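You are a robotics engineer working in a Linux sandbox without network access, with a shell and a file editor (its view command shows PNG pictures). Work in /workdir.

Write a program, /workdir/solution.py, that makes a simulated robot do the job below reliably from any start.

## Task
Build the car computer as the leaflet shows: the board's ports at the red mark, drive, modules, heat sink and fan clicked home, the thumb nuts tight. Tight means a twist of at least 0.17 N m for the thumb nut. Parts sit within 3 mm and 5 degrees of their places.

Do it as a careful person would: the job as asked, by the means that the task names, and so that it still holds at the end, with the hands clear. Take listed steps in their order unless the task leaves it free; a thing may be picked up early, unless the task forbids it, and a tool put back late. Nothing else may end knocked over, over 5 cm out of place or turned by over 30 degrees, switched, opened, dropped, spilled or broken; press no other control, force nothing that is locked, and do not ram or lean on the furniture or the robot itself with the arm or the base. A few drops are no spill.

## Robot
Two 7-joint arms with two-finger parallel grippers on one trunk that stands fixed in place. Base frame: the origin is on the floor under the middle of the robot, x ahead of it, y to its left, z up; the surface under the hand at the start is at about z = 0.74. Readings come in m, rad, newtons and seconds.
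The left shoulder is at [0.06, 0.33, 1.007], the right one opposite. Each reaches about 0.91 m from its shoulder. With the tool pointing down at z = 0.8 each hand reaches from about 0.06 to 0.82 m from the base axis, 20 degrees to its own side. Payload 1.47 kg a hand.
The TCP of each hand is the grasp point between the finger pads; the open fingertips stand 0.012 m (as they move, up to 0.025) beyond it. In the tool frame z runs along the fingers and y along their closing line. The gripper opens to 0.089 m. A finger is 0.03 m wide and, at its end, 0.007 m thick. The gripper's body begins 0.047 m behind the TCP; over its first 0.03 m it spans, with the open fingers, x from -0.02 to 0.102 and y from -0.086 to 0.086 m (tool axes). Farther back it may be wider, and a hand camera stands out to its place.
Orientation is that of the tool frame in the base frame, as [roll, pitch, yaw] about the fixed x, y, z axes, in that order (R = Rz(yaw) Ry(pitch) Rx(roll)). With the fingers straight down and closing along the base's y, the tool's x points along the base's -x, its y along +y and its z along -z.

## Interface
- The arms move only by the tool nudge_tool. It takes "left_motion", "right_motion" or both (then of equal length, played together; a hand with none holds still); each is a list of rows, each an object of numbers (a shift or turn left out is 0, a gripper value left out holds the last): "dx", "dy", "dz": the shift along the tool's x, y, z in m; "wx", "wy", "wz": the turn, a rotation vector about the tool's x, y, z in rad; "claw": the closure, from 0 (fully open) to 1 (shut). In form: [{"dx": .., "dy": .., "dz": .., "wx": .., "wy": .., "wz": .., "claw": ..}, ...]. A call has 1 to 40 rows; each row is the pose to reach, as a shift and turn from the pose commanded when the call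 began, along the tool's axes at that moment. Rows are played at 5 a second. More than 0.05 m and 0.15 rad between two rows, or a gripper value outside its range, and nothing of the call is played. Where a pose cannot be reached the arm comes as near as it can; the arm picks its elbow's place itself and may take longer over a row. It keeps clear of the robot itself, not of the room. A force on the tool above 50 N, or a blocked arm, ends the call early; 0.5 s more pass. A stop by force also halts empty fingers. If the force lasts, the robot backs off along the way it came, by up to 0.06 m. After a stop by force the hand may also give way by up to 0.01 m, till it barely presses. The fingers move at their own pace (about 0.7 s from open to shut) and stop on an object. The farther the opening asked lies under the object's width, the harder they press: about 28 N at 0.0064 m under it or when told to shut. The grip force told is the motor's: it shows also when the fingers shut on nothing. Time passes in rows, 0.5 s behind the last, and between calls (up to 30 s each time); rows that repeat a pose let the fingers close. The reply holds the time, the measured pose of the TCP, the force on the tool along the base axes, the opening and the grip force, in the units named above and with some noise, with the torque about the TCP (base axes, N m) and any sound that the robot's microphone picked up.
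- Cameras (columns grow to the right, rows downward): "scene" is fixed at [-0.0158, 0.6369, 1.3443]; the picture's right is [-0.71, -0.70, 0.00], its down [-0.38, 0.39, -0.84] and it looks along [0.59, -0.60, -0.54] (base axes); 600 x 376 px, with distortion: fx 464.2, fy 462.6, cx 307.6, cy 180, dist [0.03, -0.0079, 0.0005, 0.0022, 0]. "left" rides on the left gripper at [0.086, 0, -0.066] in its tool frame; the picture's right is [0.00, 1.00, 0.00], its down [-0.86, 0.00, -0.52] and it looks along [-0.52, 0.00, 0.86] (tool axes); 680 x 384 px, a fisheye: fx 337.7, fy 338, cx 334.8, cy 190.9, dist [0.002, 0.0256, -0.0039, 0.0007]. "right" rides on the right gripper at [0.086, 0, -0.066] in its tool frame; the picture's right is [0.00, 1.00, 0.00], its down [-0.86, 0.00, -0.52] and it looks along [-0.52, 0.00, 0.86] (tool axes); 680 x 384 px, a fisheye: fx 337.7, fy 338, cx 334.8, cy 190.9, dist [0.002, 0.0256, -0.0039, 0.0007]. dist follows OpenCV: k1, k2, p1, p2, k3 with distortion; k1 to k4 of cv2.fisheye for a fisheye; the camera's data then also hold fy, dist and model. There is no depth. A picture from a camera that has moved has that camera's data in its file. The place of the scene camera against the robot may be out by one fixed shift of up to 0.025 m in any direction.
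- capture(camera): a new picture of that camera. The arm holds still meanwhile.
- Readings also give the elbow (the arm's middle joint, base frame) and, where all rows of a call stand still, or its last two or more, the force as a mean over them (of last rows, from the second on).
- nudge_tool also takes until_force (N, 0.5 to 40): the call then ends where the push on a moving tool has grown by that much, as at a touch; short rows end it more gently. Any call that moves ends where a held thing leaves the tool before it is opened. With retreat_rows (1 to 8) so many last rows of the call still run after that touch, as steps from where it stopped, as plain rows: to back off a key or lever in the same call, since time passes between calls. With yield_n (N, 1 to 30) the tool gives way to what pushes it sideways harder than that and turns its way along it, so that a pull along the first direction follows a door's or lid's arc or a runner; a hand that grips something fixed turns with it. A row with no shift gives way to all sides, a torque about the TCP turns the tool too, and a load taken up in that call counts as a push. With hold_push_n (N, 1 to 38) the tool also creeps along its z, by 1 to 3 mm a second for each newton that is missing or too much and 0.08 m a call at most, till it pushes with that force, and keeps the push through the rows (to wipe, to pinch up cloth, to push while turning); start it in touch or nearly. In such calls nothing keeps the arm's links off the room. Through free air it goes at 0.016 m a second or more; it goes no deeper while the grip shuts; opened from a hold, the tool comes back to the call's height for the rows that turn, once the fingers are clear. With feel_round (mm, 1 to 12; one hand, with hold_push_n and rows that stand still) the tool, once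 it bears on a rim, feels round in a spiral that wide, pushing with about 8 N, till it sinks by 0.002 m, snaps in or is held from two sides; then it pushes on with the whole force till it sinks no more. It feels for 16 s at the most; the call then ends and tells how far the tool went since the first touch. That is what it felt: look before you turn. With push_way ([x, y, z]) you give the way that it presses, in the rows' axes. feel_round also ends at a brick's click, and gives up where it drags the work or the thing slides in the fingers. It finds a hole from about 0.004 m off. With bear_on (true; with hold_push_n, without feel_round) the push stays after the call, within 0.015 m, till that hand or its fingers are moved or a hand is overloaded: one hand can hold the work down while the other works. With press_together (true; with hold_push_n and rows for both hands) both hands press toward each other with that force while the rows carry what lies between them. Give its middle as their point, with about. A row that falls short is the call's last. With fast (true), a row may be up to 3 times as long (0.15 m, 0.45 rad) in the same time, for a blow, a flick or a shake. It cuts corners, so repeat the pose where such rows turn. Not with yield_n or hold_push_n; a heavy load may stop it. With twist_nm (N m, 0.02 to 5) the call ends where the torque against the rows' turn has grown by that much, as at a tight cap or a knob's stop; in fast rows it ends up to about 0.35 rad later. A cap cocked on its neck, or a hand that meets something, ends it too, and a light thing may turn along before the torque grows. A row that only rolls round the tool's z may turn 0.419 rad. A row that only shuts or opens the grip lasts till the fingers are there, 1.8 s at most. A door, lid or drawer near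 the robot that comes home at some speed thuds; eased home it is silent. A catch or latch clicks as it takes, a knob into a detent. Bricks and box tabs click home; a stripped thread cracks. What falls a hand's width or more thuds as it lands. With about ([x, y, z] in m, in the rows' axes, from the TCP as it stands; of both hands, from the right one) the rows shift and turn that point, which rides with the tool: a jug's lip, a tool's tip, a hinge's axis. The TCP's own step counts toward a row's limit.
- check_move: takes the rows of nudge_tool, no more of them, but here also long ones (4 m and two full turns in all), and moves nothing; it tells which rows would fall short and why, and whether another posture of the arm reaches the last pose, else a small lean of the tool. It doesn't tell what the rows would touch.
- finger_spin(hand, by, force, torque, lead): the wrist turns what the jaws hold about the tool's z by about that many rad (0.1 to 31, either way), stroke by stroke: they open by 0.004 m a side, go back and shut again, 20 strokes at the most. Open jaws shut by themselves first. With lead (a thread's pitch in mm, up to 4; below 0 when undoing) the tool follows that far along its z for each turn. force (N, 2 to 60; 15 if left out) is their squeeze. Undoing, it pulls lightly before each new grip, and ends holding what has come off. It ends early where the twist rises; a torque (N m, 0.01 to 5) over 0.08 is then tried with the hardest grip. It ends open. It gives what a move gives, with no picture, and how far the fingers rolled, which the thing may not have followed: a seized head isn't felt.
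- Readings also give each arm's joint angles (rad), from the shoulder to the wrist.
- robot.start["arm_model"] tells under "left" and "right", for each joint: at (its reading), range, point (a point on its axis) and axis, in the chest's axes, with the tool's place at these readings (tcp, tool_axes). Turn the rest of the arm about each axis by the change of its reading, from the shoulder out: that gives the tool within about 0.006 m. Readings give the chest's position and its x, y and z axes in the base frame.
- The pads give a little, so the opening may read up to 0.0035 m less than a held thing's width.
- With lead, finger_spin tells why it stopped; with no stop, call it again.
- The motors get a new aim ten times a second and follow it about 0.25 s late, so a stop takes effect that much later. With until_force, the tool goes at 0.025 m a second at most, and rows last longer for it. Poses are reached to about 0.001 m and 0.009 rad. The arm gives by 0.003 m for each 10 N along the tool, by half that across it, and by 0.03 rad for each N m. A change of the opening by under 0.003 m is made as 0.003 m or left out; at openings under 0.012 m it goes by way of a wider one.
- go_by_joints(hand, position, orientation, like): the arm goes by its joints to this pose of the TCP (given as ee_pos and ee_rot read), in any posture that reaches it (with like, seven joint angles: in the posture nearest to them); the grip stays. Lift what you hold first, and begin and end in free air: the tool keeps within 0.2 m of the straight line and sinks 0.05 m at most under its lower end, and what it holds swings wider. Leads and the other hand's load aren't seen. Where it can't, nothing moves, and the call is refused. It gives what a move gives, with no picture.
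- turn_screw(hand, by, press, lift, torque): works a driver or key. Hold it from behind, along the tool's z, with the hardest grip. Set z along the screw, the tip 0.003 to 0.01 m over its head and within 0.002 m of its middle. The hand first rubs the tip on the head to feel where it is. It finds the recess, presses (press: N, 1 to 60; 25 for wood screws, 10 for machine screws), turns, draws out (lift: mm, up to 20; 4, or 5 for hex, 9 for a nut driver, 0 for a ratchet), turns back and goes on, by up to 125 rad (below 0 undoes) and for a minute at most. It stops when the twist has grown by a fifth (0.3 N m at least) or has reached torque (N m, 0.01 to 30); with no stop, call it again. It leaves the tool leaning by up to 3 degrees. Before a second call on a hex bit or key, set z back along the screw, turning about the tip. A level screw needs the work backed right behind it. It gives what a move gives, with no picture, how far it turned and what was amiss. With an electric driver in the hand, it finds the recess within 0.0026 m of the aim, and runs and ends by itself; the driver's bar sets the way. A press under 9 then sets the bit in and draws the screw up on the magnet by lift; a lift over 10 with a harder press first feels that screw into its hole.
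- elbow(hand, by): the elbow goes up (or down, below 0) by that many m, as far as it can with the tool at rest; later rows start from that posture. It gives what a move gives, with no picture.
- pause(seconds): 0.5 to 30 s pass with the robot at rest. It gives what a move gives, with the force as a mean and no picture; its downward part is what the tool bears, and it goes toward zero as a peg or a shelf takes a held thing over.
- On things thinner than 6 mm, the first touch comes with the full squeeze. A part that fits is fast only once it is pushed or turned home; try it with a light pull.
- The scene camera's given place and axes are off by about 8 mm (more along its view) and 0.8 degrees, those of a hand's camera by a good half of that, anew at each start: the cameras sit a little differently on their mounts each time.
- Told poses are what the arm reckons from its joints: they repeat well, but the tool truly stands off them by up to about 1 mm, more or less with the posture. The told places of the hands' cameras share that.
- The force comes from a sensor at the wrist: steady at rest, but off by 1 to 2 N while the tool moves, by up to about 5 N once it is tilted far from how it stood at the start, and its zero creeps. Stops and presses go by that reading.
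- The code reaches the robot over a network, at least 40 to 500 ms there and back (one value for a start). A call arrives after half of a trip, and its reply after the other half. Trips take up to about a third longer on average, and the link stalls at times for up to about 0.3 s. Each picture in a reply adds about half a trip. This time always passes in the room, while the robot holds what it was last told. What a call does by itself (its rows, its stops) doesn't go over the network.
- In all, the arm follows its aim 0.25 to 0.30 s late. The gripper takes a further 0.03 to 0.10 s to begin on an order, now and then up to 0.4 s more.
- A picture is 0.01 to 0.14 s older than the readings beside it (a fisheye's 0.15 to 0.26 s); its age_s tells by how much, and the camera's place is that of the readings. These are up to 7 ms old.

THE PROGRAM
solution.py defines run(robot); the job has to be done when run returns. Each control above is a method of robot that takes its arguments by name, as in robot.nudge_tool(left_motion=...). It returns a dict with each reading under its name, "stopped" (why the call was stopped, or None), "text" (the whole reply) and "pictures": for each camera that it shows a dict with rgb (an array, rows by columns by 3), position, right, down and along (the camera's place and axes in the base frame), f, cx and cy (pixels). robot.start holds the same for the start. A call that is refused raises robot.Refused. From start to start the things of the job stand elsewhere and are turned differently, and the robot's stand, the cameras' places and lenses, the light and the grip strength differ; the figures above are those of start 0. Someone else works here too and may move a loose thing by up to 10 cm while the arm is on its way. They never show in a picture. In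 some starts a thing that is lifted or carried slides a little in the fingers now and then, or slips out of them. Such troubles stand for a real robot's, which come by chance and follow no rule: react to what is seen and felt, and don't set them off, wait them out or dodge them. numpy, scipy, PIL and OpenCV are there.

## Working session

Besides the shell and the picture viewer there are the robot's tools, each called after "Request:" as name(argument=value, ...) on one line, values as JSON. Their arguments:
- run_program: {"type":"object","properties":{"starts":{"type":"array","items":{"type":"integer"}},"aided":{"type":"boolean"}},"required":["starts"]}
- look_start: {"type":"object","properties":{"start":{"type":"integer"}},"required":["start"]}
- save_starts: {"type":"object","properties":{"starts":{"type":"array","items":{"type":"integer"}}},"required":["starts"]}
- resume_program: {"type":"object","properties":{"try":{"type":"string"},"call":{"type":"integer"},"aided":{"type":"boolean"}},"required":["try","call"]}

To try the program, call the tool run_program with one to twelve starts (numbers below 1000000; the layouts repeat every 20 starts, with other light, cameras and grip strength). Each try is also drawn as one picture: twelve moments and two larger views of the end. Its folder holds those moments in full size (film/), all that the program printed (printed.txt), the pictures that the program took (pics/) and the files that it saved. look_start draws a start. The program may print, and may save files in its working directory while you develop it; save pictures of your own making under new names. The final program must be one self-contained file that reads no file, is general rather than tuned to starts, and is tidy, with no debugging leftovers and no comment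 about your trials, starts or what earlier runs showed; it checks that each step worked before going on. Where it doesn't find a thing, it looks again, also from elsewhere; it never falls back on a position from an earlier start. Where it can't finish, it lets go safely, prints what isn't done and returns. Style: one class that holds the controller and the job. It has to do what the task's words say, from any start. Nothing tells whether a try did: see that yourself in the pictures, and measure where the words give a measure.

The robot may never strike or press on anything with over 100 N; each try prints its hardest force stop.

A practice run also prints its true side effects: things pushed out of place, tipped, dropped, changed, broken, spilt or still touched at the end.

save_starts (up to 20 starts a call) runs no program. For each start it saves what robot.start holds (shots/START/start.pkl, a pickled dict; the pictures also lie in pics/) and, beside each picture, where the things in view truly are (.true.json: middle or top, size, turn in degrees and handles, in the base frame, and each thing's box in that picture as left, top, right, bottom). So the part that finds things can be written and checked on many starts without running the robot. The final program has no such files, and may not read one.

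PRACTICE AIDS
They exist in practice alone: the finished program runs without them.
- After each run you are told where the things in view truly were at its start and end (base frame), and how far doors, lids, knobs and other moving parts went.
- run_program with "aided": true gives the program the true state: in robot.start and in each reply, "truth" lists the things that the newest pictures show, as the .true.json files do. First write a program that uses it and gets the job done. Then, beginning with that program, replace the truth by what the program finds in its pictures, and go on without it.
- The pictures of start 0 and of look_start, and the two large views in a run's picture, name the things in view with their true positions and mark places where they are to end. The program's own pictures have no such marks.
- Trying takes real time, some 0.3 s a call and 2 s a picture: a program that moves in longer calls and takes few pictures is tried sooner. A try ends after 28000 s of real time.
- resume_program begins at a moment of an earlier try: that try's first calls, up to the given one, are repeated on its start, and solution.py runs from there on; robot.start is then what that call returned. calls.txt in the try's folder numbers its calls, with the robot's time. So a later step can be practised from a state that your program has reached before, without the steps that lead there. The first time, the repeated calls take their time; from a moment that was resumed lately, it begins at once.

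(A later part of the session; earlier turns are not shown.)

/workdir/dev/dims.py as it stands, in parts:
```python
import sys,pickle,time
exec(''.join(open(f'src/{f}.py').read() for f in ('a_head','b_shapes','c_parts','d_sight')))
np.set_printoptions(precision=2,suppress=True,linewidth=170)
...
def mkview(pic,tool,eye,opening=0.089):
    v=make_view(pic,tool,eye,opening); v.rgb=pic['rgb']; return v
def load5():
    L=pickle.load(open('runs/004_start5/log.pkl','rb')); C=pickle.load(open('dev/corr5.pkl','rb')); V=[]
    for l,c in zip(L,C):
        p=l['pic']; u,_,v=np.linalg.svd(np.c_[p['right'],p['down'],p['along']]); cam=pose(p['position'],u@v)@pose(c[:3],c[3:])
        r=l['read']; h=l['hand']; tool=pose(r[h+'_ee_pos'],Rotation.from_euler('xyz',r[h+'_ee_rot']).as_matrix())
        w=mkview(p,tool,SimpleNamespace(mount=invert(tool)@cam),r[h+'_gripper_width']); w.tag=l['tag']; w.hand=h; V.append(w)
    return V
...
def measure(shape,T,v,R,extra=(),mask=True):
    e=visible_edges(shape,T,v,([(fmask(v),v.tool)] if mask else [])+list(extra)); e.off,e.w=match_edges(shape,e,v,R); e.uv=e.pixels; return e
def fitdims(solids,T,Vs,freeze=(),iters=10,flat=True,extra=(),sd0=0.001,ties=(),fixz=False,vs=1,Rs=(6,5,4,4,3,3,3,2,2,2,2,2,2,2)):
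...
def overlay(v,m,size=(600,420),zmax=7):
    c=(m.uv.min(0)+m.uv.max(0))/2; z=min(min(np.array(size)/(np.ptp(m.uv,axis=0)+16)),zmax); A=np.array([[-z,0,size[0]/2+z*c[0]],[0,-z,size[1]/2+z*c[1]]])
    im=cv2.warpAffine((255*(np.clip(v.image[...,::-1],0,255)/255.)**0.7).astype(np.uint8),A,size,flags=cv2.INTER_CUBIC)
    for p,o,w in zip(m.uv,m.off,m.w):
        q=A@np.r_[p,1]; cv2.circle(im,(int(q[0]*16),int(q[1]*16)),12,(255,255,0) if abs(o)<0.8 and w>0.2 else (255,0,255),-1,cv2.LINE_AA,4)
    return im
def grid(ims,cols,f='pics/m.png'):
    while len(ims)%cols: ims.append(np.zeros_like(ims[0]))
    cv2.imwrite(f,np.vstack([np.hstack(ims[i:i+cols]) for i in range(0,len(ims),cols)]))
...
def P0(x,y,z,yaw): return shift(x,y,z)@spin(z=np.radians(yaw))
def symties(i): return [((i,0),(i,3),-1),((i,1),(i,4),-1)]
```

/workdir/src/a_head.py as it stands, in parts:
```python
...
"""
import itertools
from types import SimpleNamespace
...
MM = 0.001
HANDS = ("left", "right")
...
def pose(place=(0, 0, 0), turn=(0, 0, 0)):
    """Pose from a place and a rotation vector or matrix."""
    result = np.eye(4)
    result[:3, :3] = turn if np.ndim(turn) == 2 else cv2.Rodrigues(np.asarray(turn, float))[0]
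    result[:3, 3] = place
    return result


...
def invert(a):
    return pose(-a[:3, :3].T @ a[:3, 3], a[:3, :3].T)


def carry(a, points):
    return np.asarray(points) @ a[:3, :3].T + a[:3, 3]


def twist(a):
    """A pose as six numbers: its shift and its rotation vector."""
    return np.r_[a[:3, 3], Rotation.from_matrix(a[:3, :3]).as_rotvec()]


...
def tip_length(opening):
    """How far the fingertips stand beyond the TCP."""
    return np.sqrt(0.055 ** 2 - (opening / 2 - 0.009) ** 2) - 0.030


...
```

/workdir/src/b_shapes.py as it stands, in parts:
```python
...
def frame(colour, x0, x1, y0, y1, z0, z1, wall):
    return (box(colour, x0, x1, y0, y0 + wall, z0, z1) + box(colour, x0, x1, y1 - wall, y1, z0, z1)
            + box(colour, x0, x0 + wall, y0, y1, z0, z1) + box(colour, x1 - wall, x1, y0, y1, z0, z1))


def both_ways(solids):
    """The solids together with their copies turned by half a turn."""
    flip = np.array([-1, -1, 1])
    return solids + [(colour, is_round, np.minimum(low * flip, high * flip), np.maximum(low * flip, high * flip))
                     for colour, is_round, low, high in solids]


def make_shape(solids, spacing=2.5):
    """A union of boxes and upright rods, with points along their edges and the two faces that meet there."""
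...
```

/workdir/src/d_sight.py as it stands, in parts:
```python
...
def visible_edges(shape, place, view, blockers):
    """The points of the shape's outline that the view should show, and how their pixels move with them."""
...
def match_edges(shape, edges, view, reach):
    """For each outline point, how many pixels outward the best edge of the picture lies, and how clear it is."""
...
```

View /workdir/pics/m.png

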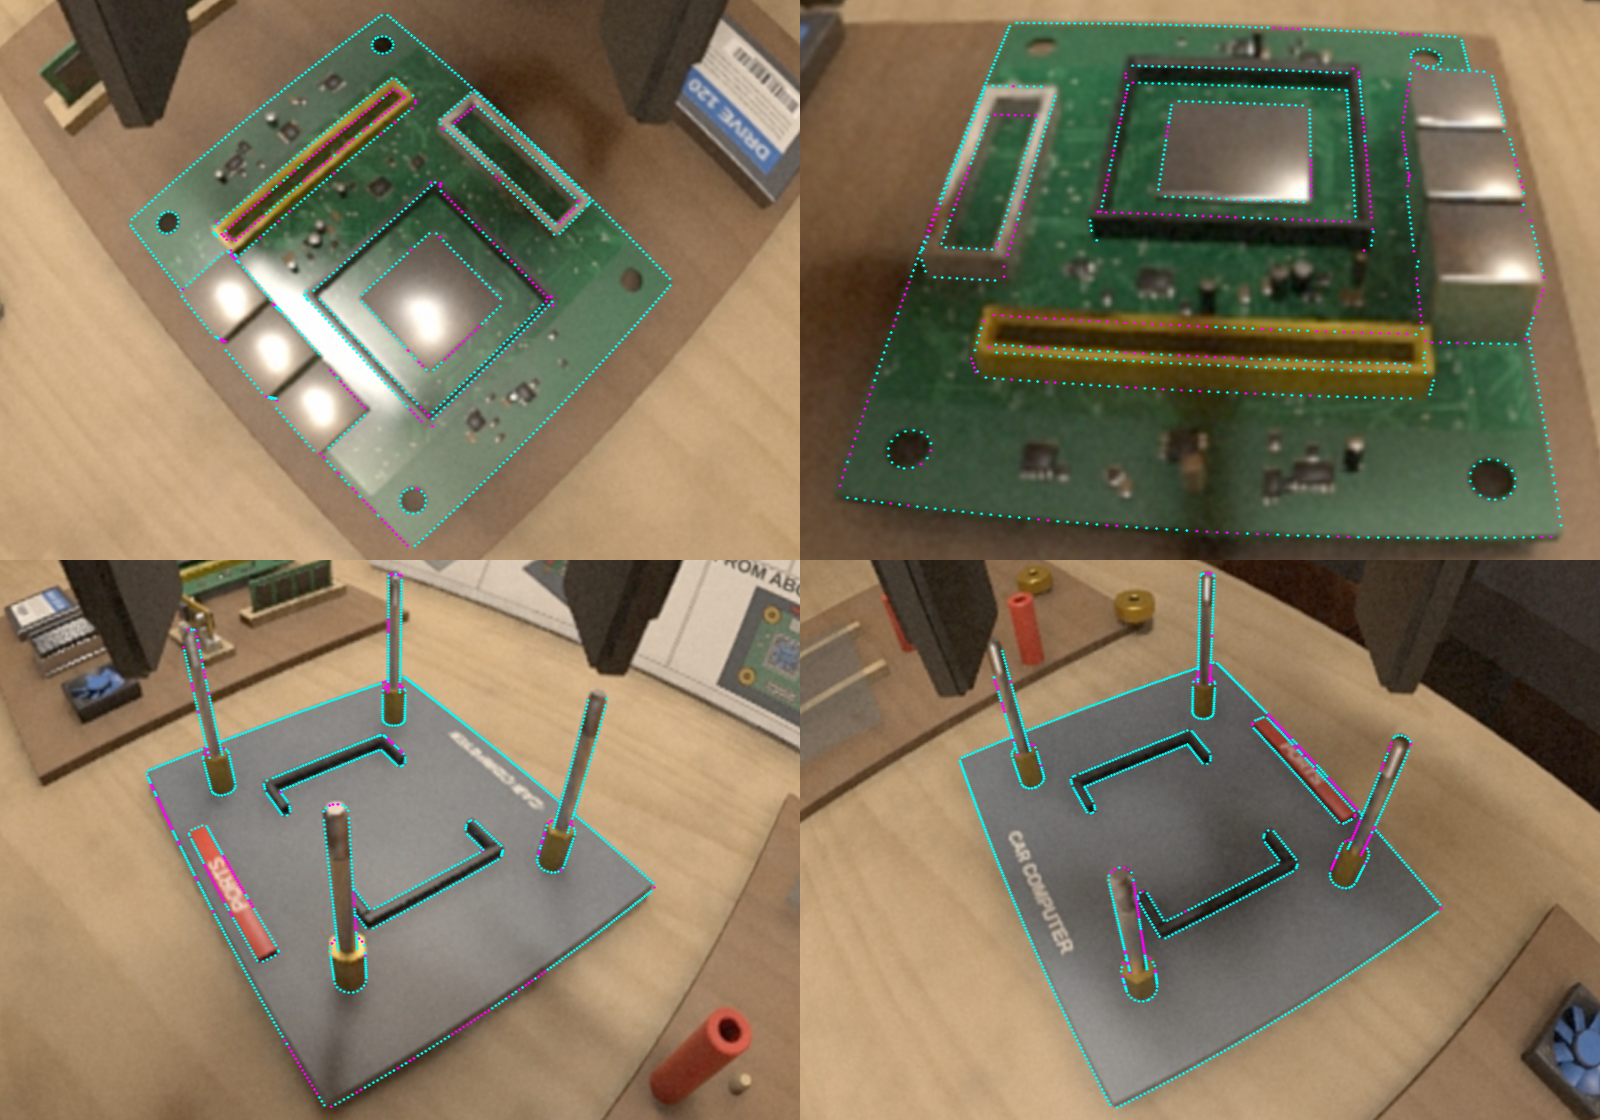

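```bash
cd /workdir && cat > /tmp/f1.py <<'E'
exec(open('dev/dims.py').read())
V=load5(); ims=[]
def tag(t): return [v for v in V if v.tag==t]
Vs=tag('board')+tag('memory module')
B=(box("green", -66, 66, -56, 56, 0.8, 2) + sum((rod("hole", x, y, 3.7, 2, 2.01) for x, y in POSTS), [])
   + sum((box("metal", x - 8.7, x + 8.7, 37, 54.5, 2, 18) for x in (-20, 0, 20)), [])
   + frame("black", -44, 8, -23, 29, 2, 6.5, 2.5) + box("metal", -33, -3, -12, 18, 2, 4)
   + frame("yellow", 31, 41, -37, 37, 2, 8, 2.5) + frame("white", -30, 20, -52, -36, 2, 8, 2.5))
T,S,M=fitdims(B,P0(0.633,0.390,0.7583,-93.8),Vs,ties=symties(0),freeze=[(0,2),(0,5)],iters=8,Rs=[3,3]+[2]*10,sd0=0.0004)
print(np.round(T,5).tolist())
ims+=[overlay(Vs[i],M[i],(800,560)) for i in (0,2,3,5)]
grid(ims,2)
E
time python3 /tmp/f1.py
```

```text
pose [632.93 389.89 758.64] -93.76 tilt 0.0 rms 0.32
   green box -65.6 65.6 -55.7 55.7 0.8 2.0
   hole rod -59.7 -52.3 -49.7 -42.3 2.0 2.0
   hole rod -59.7 -52.3 42.3 49.7 2.0 2.0
   hole rod 52.3 59.7 -49.7 -42.3 2.0 2.0
   hole rod 52.2 59.5 42.2 49.5 1.8 1.8
   metal box -28.7 -11.4 36.8 54.4 2.0 17.7
   metal box -8.7 9.1 36.8 54.5 1.8 17.8
   metal box 11.0 28.9 36.8 54.6 1.8 17.7
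   black box -44.0 7.9 -22.9 -20.4 1.9 6.7
   black box -44.0 7.9 26.3 28.6 1.9 6.2
   black box -42.6 -41.3 -23.0 29.0 1.9 5.7
   black box 5.4 7.7 -22.9 28.8 1.9 6.3
   metal box -32.7 -3.2 -11.8 17.7 2.9 3.7
   yellow box 31.0 40.9 -36.9 -34.2 1.9 8.1
   yellow box 31.0 40.9 34.2 36.7 1.9 8.3
   yellow box 31.1 33.5 -36.7 36.7 1.9 8.8
   yellow box 38.3 40.8 -36.8 36.8 1.9 8.7
   white box -30.0 20.0 -51.9 -49.5 2.0 8.6
   white box -29.7 19.9 -38.2 -35.9 2.0 8.4
   white box -29.9 -27.5 -51.9 -36.1 1.9 8.7
   white box 17.8 20.0 -52.0 -36.0 2.2 8.4
[[-0.06563, 0.99784, -0.0, 0.63293], [-0.99784, -0.06563, 0.0, 0.38989], [0.0, 0.0, 1.0, 0.75864], [0.0, 0.0, 0.0, 1.0]]
real	0m2.176s
user	0m3.350s
sys	0m0.236s
```

View /workdir/pics/m.png

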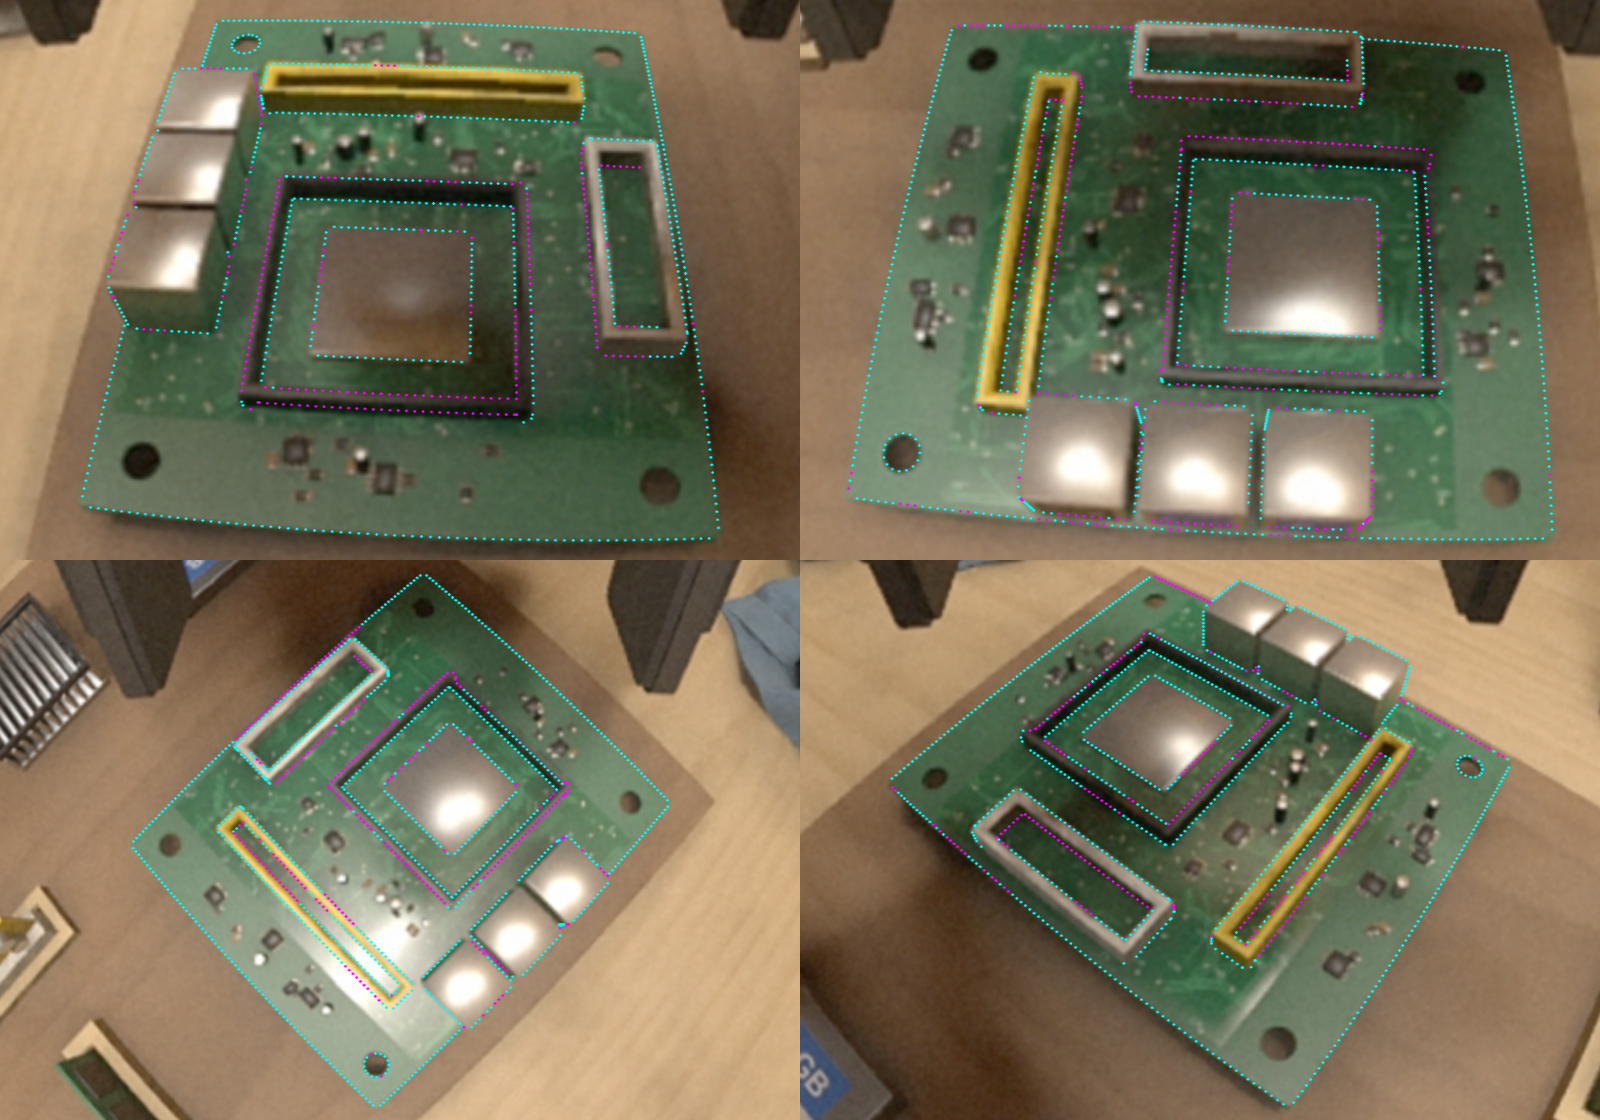

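```bash
cd /workdir && cat > /tmp/f2.py <<'E'
exec(open('dev/dims.py').read())
V=load5(); ims=[]
def tag(t): return [v for v in V if v.tag==t]
def go(name,S,T,Vs,show,extra=None,**k):
    print(name); ex=[(make_shape(extra+box('black',0,1,0,1,-5,-4)),T)] if extra else []
    T,S,M=fitdims(S,T,Vs,extra=ex,**k); ims.extend(overlay(Vs[i],M[i],(400,300)) for i in show); return T
go('drive',box("grey", -39, 39, -27, 27, 0, 9.5) + box("white", -31, 31, -21, 9, 9.9, 9.91) + box("blue", -31, 31, 9, 21, 9.9, 9.91),P0(0.501,0.438,0.749,-94),tag('disk drive'),(0,1),ties=symties(0),freeze=[(0,5)])
go('sink',box("metal", -22.5, 22.5, -22.5, 22.5, 0, 15) + frame("black", -23, 23, -23, 23, 15, 18, 2.5),P0(0.494,0.340,0.749,-94),tag('heat sink')+tag('cooling fan'),(0,1),ties=symties(0),freeze=[(1,5)])
go('fan',box("black", -20, 20, -20, 20, 0, 11.5)+rod('blue',0,0,7,11.6,11.61),P0(0.489,0.260,0.749,-94),tag('heat sink')+tag('cooling fan'),(3,4),ties=symties(0),freeze=[(0,5)])
go('memory',box("green", -0.8, 0.8, -34, 34, 0, 30) + sum((box("black", -2, 2, y - 6, y + 6, 9, 25) for y in (-24, -8, 8, 24)), []),P0(0.640,0.265,0.749,-94),tag('memory module')+tag('power module'),(0,1),extra=frame(None,-6,6,-38,38,0,7,3),ties=symties(0),freeze=[(0,5)])
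go('power',box("grey", -22, 22, -5, 5, 0, 11) + box("yellow", -22, 22, -0.8, 0.8, 11, 33) + both_ways(box("grey", -17.5, -6.5, -4.5, -0.8, 17, 28)),P0(0.563,0.265,0.749,-94),tag('memory module')+tag('power module'),(5,7),extra=frame(None,-26,26,-9,9,0,6,3),ties=symties(1),freeze=[(1,5)])
go('cover',box("glass", -68, 68, -58, 58, 0, 3) + box("metal", -22, 22, -5, 5, 3, 22) + sum((rod("hole", x, y, 3.7, 3.3, 3.31) for x, y in POSTS), []),P0(0.662,-0.154,0.757,85),tag('cover'),(1,4),ties=symties(0),freeze=[(0,5)])
go('spacer',rod("red", 0, 0, 7, 0, 42) + rod("hole", 0, 0, 3.7, 42.5, 42.51),P0(0.516,-0.076,0.748,0),tag('red spacer')+tag('thumb nut'),(1,2),ties=symties(0),freeze=[(0,5)])
go('nut',rod("yellow", 0, 0, 12.3, 5, 15) + rod("yellow", 0, 0, 7, 0, 5) + rod("hole", 0, 0, 3, 15.3, 15.31),P0(0.445,-0.068,0.748,0),tag('red spacer')+tag('thumb nut'),(4,5),ties=symties(0),freeze=[(0,5)])
grid(ims,4)
E
time python3 /tmp/f2.py
```

```text
drive
pose [500.78 436.54 749.39] -93.78 tilt 0.0 rms 0.24
   grey box -37.7 37.7 -26.1 26.1 6.4 9.5
   white box -30.1 29.9 -20.7 8.6 9.6 9.6
   blue box -29.9 29.9 8.6 21.1 9.6 9.6
sink
pose [494.71 339.05 749.19] -93.78 tilt 0.0 rms 0.34
   metal box -22.7 22.7 -22.7 22.7 -0.1 15.0?
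   black box -22.8? 22.6? -23.2 -20.5 15.0? 18.0
   black box -23.0? 22.7? 20.3 22.6 14.9 18.1
   black box -22.9 -20.5? -23.1 22.7 14.9? 18.4
   black box 20.1 23.0 -23.0? 22.8? 15.8 17.2
fan
pose [489.33 259.64 748.89] -93.85 tilt 0.0 rms 0.36
   black box -19.6 19.6 -19.5 19.5 1.3 11.5
   blue rod -6.9 7.1 -7.1 6.8 11.8 11.8
memory
pose [639.63 264.53 748.67] -93.65 tilt 0.0 rms 0.39
   green box -0.8 0.8 -33.5 33.5 0.0? 30.0
   black box -2.7 2.9 -29.3 -17.2? 8.2 25.0?
   black box -2.8 3.0 -13.8 -1.5? 8.3 24.8?
   black box -2.6 3.0 2.1 13.9 8.3 24.9?
   black box -3.0 2.9 18.0? 29.7 8.4 24.9?
power
pose [562.58 264.89 749.28] -93.74 tilt 0.0 rms 0.38
   grey box -21.6 21.8 -5.0 5.0 -0.3? 12.1
   yellow box -21.8 21.8 -0.7 0.7 11.4? 33.0
   grey box -17.3 -6.5 -4.9 -0.9? 17.9 28.5?
   grey box 6.7 17.4 0.9 4.5 17.8 28.6
cover
pose [ 660.76 -154.41  758.22] 84.96 tilt 0.0 rms 0.3
   glass box -68.2 68.2 -58.2 58.2 -0.4 3.0
   metal box -23.3 23.8 -5.8 4.5 3.2? 20.6
   hole rod -59.7 -52.3 -49.7 -42.3 3.3 3.3
   hole rod -59.8 -52.3 42.4 49.9 3.4 3.4
   hole rod 52.4 59.9 -50.0 -42.5 3.1 3.2
   hole rod 52.3 59.9 42.4 49.9 3.1 3.1
spacer
pose [515.53 -75.84 748.87] 1.2 tilt 0.0 rms 0.32
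   red rod -6.9 6.9 -6.9 6.9 0.6 42.0
   hole rod -3.5 3.5 -3.6 3.4 42.0 42.0
nut
pose [444.67 -67.62 748.61] -8.64 tilt 0.0 rms 0.34
   yellow rod -12.5 12.5 -12.5 12.5 5.9 15.0
   yellow rod -6.9? 6.8? -6.8? 7.0? 0.4? 5.0?
   hole rod -3.2 3.2 -3.2 3.1 15.1 15.1
real	0m2.112s
user	0m3.619s
sys	0m0.188s
```

View /workdir/pics/m.png

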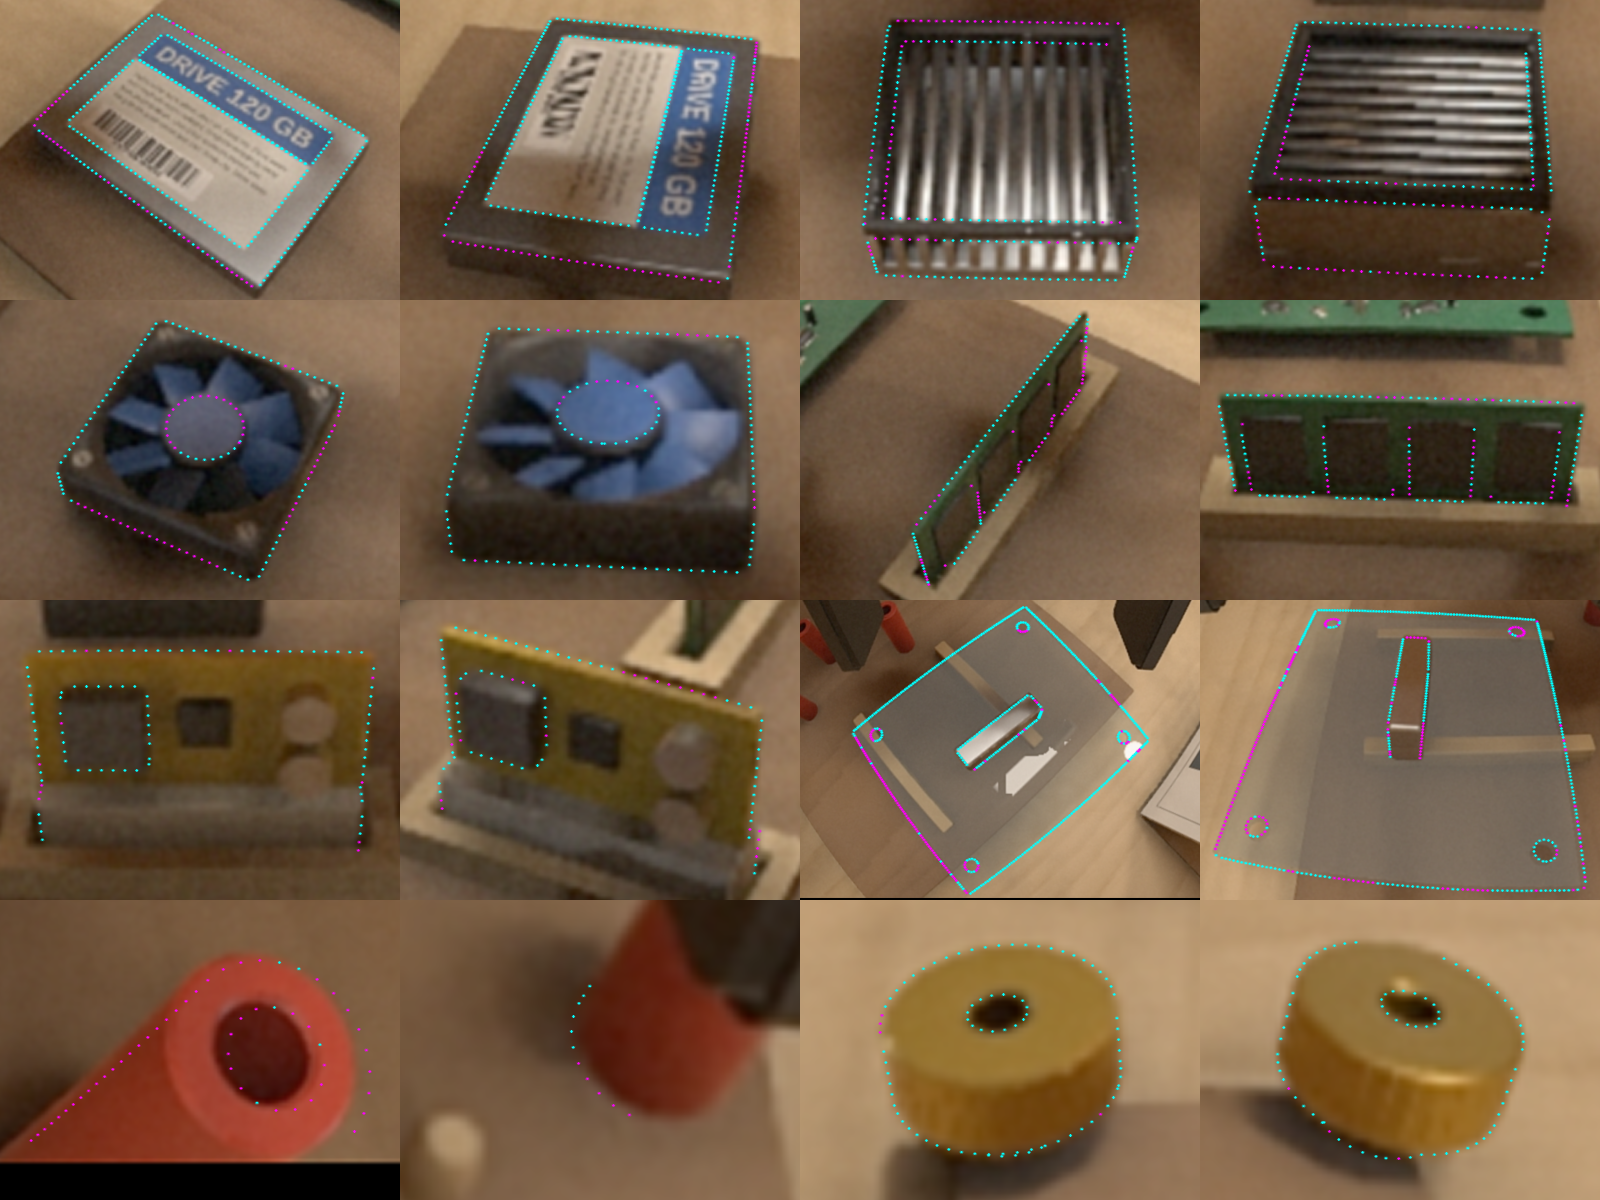

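```bash
cd /workdir && cat > src/c_parts.py <<'E'


# ---------------------------------------------------------------- the parts, each with its origin under its middle

POSTS = [(x, y) for x in (-56, 56) for y in (-46, 46)]
SOLIDS = dict(
    chassis=box("grey", -90, 90, -75, 75, 6.6, 9.6) + box("red", -35, 35, 62, 71, 10, 13.5)
    + both_ways(box("black", 39.4, 43, -31, 31, 10, 15.7) + box("black", 24, 43, 27.4, 31, 10, 15.7)
                + box("black", 24, 43, -31, -27.4, 10, 15.7))
    + sum((rod("yellow", x, y, 5.6, 10, 29) + rod("metal", x, y, 2.9, 29, 87.7) for x, y in POSTS), []),
    drive=box("grey", -38.6, 38.6, -26.6, 26.6, 0, 9.3) + box("white", -30, 30, -21, 8.6, 9.5, 9.52)
    + box("blue", -30, 30, 8.6, 21, 9.5, 9.52),
    board=box("green", -66, 66, -56, 56, 0.4, 2) + sum((rod("hole", x, y, 3.7, 2, 2.02) for x, y in POSTS), [])
    + sum((box("metal", x - 8.8, x + 8.8, 37, 54.8, 2, 18) for x in (-20, 0, 20)), [])
    + frame("black", -44, 8, -23, 29, 2, 6.7, 2.5) + box("metal", -33, -3, -12, 18, 2, 4)
    + frame("yellow", 31, 41, -37, 37, 2, 8.8, 2.5) + frame("white", -30, 20, -52, -36, 2, 8.8, 2.5),
    power=box("white", -22, 22, -5, 5, 0, 12) + box("yellow", -22, 22, -0.8, 0.8, 12, 33)
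    + both_ways(box("grey", -17.5, -6.5, -4.8, -0.8, 17.8, 28.6)),
    memory=box("green", -0.8, 0.8, -34, 34, 0, 30)
    + sum((box("chip", -2, 2, y - 6, y + 6, 8.3, 25.5) for y in (-24, -8, 8, 24)), []),
    sink=box("metal", -22.8, 22.8, -22.8, 22.8, 0, 15) + frame("black", -23, 23, -23, 23, 15, 18, 2.5),
    fan=box("black", -19.8, 19.8, -19.8, 19.8, 0.5, 11.5) + rod("blue", 0, 0, 7, 11.5, 11.8),
    spacer=rod("red", 0, 0, 7, 0, 42) + rod("hole", 0, 0, 3.6, -0.02, 0) + rod("hole", 0, 0, 3.6, 42, 42.02),
    cover=box("glass", -68, 68, -58, 58, 0, 3) + box("metal", -23.5, 23.5, -5, 5, 3, 21.5)
    + sum((rod("hole", x, y, 3.7, 3, 3.02) for x, y in POSTS), []),
    nut=rod("yellow", 0, 0, 12.5, 6, 15) + rod("yellow", 0, 0, 7, 0, 6)
    + rod("hole", 0, 0, 3.2, -0.02, 0) + rod("hole", 0, 0, 3.2, 15, 15.02),
)
SHAPES = {name: make_shape(solids) for name, solids in SOLIDS.items()}
E
cat >> src/d_sight.py <<'E'


def leverage(edges, to_frame):
    """How the edge points move in the picture when the shape shifts and turns in a given frame."""
    slope = edges.slope @ to_frame[:3, :3].T
    return np.c_[slope, np.cross(carry(to_frame, edges.points), slope)]


def fit(shape, place, views, spread, reaches=(6, 4, 3, 2, 2), blockers=(), expected=None, calibrate=False):
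    """Move a shape till its outline lies on the edges of the pictures.

    spread says how far it may be from the expected pose, along and about its own axes. Each view may be
    a little off its told pose. With calibrate the camera's mount is fitted too, with the fingers' help.
    """
    expected = place if expected is None else expected
    eye, count = views[0].eye, len(views)
    spreads = np.r_[spread, MOUNT_SPREAD if calibrate else np.full(6, 1e-8), np.tile(VIEW_SPREAD, count)]
    if count == 1:
        spreads[12:] = 1e-8
    errors = np.zeros((count, 6))
    for reach in reaches:
        slopes, gaps, clarity = [np.zeros((0, len(spreads)))], [[]], [[]]
        for k, view in enumerate(views):
            error = view.tool @ pose(errors[k, :3], errors[k, 3:]) @ invert(view.tool)
            terms = [(shape, error @ place, [(gripper_shape(view.opening), view.tool), *blockers])]
            for body, at, others in terms + calibrate * [(finger_shape(view.opening), view.tool, [])]:
                edges = visible_edges(body, at, view, others)
                gap, clear = match_edges(body, edges, view, reach)
                slope = np.zeros((len(gap), len(spreads)))
                slope[:, 6:12] = -leverage(edges, edges.to_camera)
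                if body is shape:
                    slope[:, :6] = leverage(edges, np.eye(4))
                    slope[:, 12 + 6 * k:18 + 6 * k] = leverage(edges, invert(view.tool) @ at)
                slopes, gaps, clarity = slopes + [slope], gaps + [gap], clarity + [clear]
        slope, gap, clear = np.vstack(slopes) * spreads, np.concatenate(gaps), np.concatenate(clarity)
        pull = np.r_[twist(invert(place) @ expected), calibrate * twist(invert(eye.mount) @ MOUNT), -errors.ravel()]
        step = np.zeros(len(spreads))
        for width in (0.6 * reach, 0.4 * reach, 0.3 * reach, 0.25 * reach):
            weight = 2 * clear / (1 + ((slope @ step - gap) / width) ** 2)
            firmness = slope.T @ (slope * weight[:, None]) + np.eye(len(spreads))
            step = np.linalg.solve(firmness, slope.T @ (weight * gap) + pull / spreads)
        agree = (np.abs(slope @ step - gap) < 1.0) * np.clip(clear / 0.4, 0, 1)
        step *= spreads
        place, errors = place @ pose(step[:3], step[3:6]), errors + step[12:].reshape(count, 6)
        if calibrate:
            eye.mount = eye.mount @ pose(step[6:9], step[9:12])
    doubt = (np.sqrt(np.diag(np.linalg.inv(firmness))) * spreads)[:6]
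    return SimpleNamespace(pose=place, match=agree.sum() / (len(agree) + 5), count=len(agree), doubt=doubt)
E
cat > src/c2_hand.py <<'E'


# ---------------------------------------------------------------- the gripper, in the tool's frame

MOUNT = pose([0.0864, 0, -0.0664], [-0.426, -0.426, 1.5284])
MOUNT_SPREAD = np.array([0.005, 0.005, 0.010, 0.008, 0.008, 0.008])
VIEW_SPREAD = np.array([0.0003, 0.0003, 0.0003, 0.0013, 0.0013, 0.0013])


@functools.lru_cache(maxsize=64)
def finger_shape(opening):
    side, tip = opening / 2 / MM, tip_length(opening) / MM
    return make_shape(both_ways(box("black", -16, 16, side, side + 7, tip - 36, tip)), spacing=1.5)


@functools.lru_cache(maxsize=64)
def gripper_shape(opening):
    """What hides the view of the hand's own camera."""
    side, tip = opening / 2 / MM, tip_length(opening) / MM
    return make_shape(both_ways(box(None, -17, 17, side - 0.3, side + 9, tip - 42, tip + 1)
                                + box(None, -11, 11, side + 2, side + 16, tip - 50, tip - 4)
                                + box(None, -14, 14, side - 6, side + 46, tip - 90, tip - 38)))
E
sed -i 's/^import itertools/import functools\nimport itertools/' src/a_head.py
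sed -i "s/('a_head','b_shapes','c_parts','d_sight')/('a_head','b_shapes','c_parts','c2_hand','d_sight')/" dev/dims.py
cat >> dev/dims.py <<'E'
NAMES={'computer chassis':'chassis','main board':'board','clear cover':'cover','red spacer':'spacer','disk drive':'drive','heat sink':'sink','cooling fan':'fan','memory module':'memory','power module':'power','thumb nut':'nut'}
def truth(n):
    import json,glob
    out={}
    for t in json.load(open(glob.glob(f'shots/{n%20}/pics/*scene*.true.json')[0]))['things']: out.setdefault(NAMES[t['name']],[]).append(t)
    return out
def loadlog(f):
    L=pickle.load(open(f,'rb')); eyes={h:SimpleNamespace(mount=MOUNT.copy()) for h in HANDS}; V=[]
    for l in L:
        if 'tool' not in l:
            r=l['read']; h=l['hand']; l['tool']=pose(r[h+'_ee_pos'],Rotation.from_euler('xyz',r[h+'_ee_rot']).as_matrix()); l['opening']=r[h+'_gripper_width']
        v=mkview(l['pic'],l['tool'],eyes[l['hand']],l['opening']); v.tag=l['tag']; v.hand=l['hand']; v.truth=l.get('truth'); V.append(v)
    return V,eyes
LOGS={5:'runs/004_start5/log.pkl',1:'runs/006_start1/log.pkl',3:'runs/006_start3/log.pkl',10:'runs/006_start10/log.pkl',13:'runs/006_start13/log.pkl'}
E
cat > /tmp/f3.py <<'E'
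exec(open('dev/dims.py').read())
fs=finger_shape; finger_shape=lambda o: make_shape(box('black',0,1,0,1,-500,-499))
out={}; ims=[]
for n,f in LOGS.items():
    V,eyes=loadlog(f); t=truth(n)['chassis'][0]
    for h in HANDS:
        Vs=[v for v in V if v.tag=='chassis' and v.hand==h]
        T=P0(*t['centre'][:2],0.74,t['yaw']); t0=time.time()
        r=fit(SHAPES['chassis'],T,Vs,[0.01,0.01,0.0003,0.001,0.001,0.05],(20,14,10,6,4,3,2,2),calibrate=True)
        print(n,h,len(Vs),twist(invert(T)@r.pose)*1e3,round(r.match,2),twist(eyes[h].mount@invert(MOUNT))[3:]*1e3,(eyes[h].mount-MOUNT)[:3,3]*1e3,round(time.time()-t0,1))
        out[n,h]=eyes[h].mount
        if h=='left' and n!=5:
            for v in (Vs[0],Vs[3]):
                m=measure(fs(v.opening),v.tool,v,3,mask=False); ims.append(overlay(v,m,(800,300)))
pickle.dump(out,open('dev/mounts.pkl','wb')); grid(ims,2)
E
time python3 /tmp/f3.py
```

```text
5 left 7 [-0.71  0.03 -0.01 -0.29  0.78  1.6 ] 0.88 [-4.92 -7.48  4.05] [ 8.6  -0.71 -2.74] 0.7
5 right 7 [-0.34  0.22 -0.12  0.19  0.21 -1.93] 0.87 [-4.74  0.86  3.31] [-8.31 -1.75 10.51] 0.7
1 left 4 [ 0.61 -1.2  -0.03 -0.02 -1.2  -5.93] 0.85 [ -3.05 -11.78  -6.09] [ 0.32 -4.93  9.94] 0.3
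1 right 4 [ 0.34  0.33 -0.    0.37 -0.49 -5.22] 0.85 [  0.43  -0.21 -10.13] [-4.67 -0.5   4.36] 0.3
3 left 4 [  0.19   0.01  -0.08   0.03  -0.27 -10.18] 0.84 [ 4.54 -6.17  3.92] [-2.67  3.02 -2.97] 0.3
3 right 4 [-0.35  0.37 -0.1  -0.01  0.66 -9.71] 0.9 [-5.42 -3.22 -3.59] [1.53 0.55 2.69] 0.3
10 left 4 [ 0.04 -0.94  0.    0.4  -0.22  0.38] 0.88 [4.73 2.   1.04] [-1.2   3.2  -2.75] 0.3
10 right 4 [-0.39  0.11 -0.02  0.65  0.82  0.32] 0.88 [5.07 4.54 2.37] [-4.26 -0.59 -0.35] 0.3
13 left 4 [-0.7  -0.21 -0.05 -0.04  0.27 -5.64] 0.91 [ 1.3  -5.54 -3.23] [-5.71  0.65  7.61] 0.3
13 right 4 [-0.75  0.84 -0.09  0.43  0.14 -4.44] 0.87 [-3.12 -3.34 -4.31] [ 2.03  0.58 -8.11] 0.3
real	0m5.290s
user	0m8.932s
sys	0m0.462s
```

View /workdir/pics/m.png

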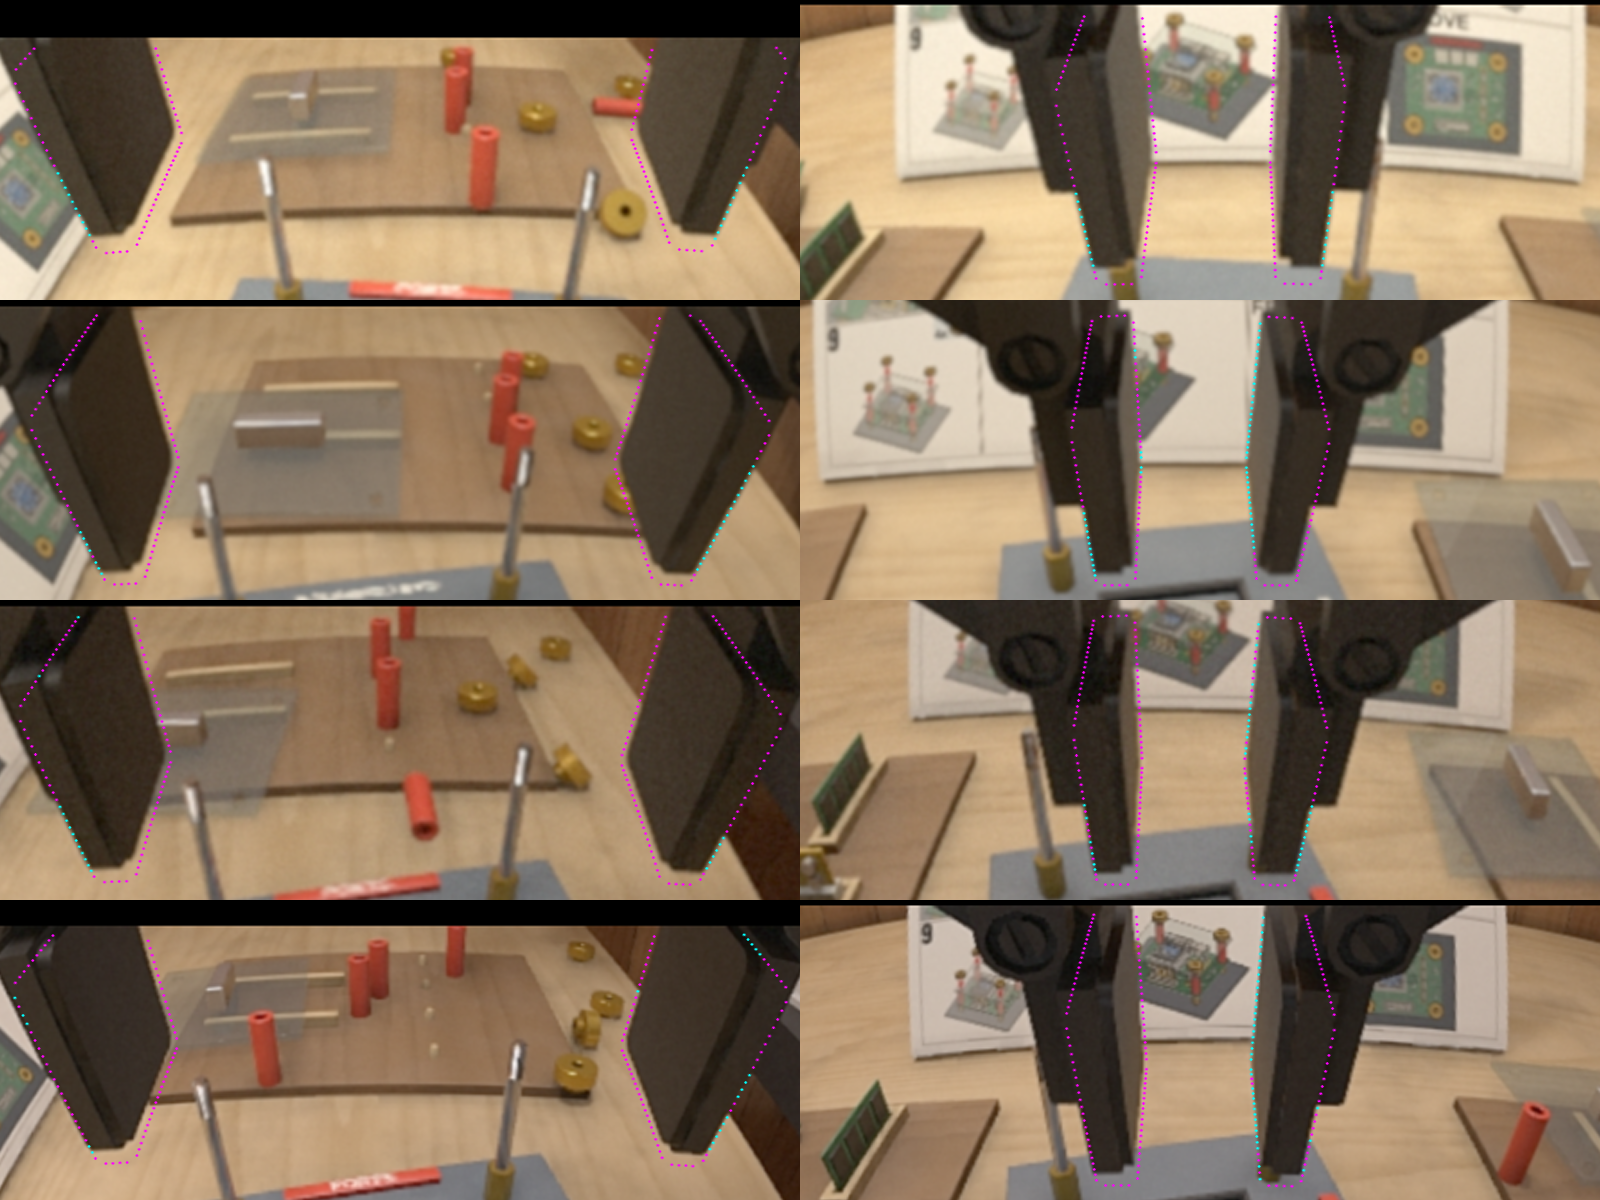

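```bash
cd /workdir && cat > /tmp/f4.py <<'E'
exec(open('dev/dims.py').read())
MT=pickle.load(open('dev/mounts.pkl','rb')); A=[]
for n,f in LOGS.items():
    V,eyes=loadlog(f)
    for h in HANDS: eyes[h].mount=MT[n,h]
    for v in V: v.n=n
    A+=[v for v in V if v.tag in('chassis','fingers','survey')]
p=np.array([-15,15,1,7,-2,0.0,0.0])
def shp(p,o):
    s=o*500; t=tip_length(o)*1e3; k=(o-0.05)/0.04
    return make_shape(both_ways(box('black',p[0],p[1],s+p[2]+k*p[6],s+p[3]+k*p[6],t-26,t+p[4]+k*p[5]))[:1]+box('black',p[0],p[1],-s-p[3]-k*p[6],-s-p[2]-k*p[6],t-26,t+p[4]+k*p[5]),1.5)
keys=sorted(MT)
for R in (5,4,3,3,3,3):
    J=[];b=[];w=[]
    for v in A:
        if v.opening<0.015: continue
        sh=shp(p,v.opening); m=measure(sh,v.tool,v,R,mask=False); P=m.points*1e3; G=m.slope*1e-3; s=v.opening*500; t=tip_length(v.opening)*1e3; k=(v.opening-0.05)/0.04
        fx=(P[:,0]-p[0])/(p[1]-p[0]); sy=np.sign(P[:,1]); fy=(abs(P[:,1])-s-p[2]-k*p[6])/(p[3]-p[2]); top=P[:,2]>t-25.9
        ok=top&((fy<0.5)|(P[:,2]>t-9))
        j=np.zeros((len(P),7+3*len(keys))); j[:,:7]=np.c_[G[:,0]*(1-fx),G[:,0]*fx,G[:,1]*sy*(1-fy),G[:,1]*sy*fy,G[:,2],G[:,2]*k,G[:,1]*sy*k]
        i=7+3*keys.index((v.n,v.hand)); j[:,i:i+3]=G
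        J.append(j[ok]); b.append(m.off[ok]); w.append(m.w[ok])
    J=np.vstack(J);b=np.concatenate(b);w0=np.concatenate(w);x=np.zeros(J.shape[1])
    for _ in range(5):
        w=w0/(1+((J@x-b)/0.7)**2); x=np.linalg.solve(J.T@(J*w[:,None])+np.diag([.1]*7+[3]*30),J.T@(w*b))
    p+=x[:7]; print(p,np.sqrt(np.average((J@x-b)**2,weights=w)))
print(x[7:].reshape(-1,3))
ims=[]
for v in [v for v in A if v.tag=='chassis' and v.n in(3,13) and v.hand=='right']:
    m=measure(shp(p,v.opening),v.tool,v,3,mask=False); ims.append(overlay(v,m,(800,300)))
grid(ims,2)
E
time python3 /tmp/f4.py
```

```text
[-14.36  15.25   0.09   7.49  -2.39   0.05   0.  ] 0.31462649367752754
[-14.45  15.14   0.12   7.57  -2.28   0.02   0.03] 0.3015062091850621
[-14.52  15.09   0.14   7.59  -2.22   0.01   0.04] 0.2949683620620326
[-14.55  15.07   0.14   7.6   -2.2    0.01   0.05] 0.294182459475429
[-14.56  15.06   0.15   7.6   -2.19   0.01   0.05] 0.29492042777965155
[-14.57  15.05   0.15   7.61  -2.18   0.     0.05] 0.29430923430199474
[[-0.04 -0.01 -0.71]
 [ 0.03 -0.11 -0.13]
 [ 0.05  0.21  0.06]
 [-0.07  0.16 -0.63]
 [ 0.08 -0.01  0.73]
 [ 0.14  0.12 -0.02]
 [-0.02  0.14  0.04]
 [ 0.15  0.25  0.27]
 [-0.19  0.25  0.31]
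 [-0.13  0.03  0.08]]
real	0m2.103s
user	0m2.620s
sys	0m0.324s
```

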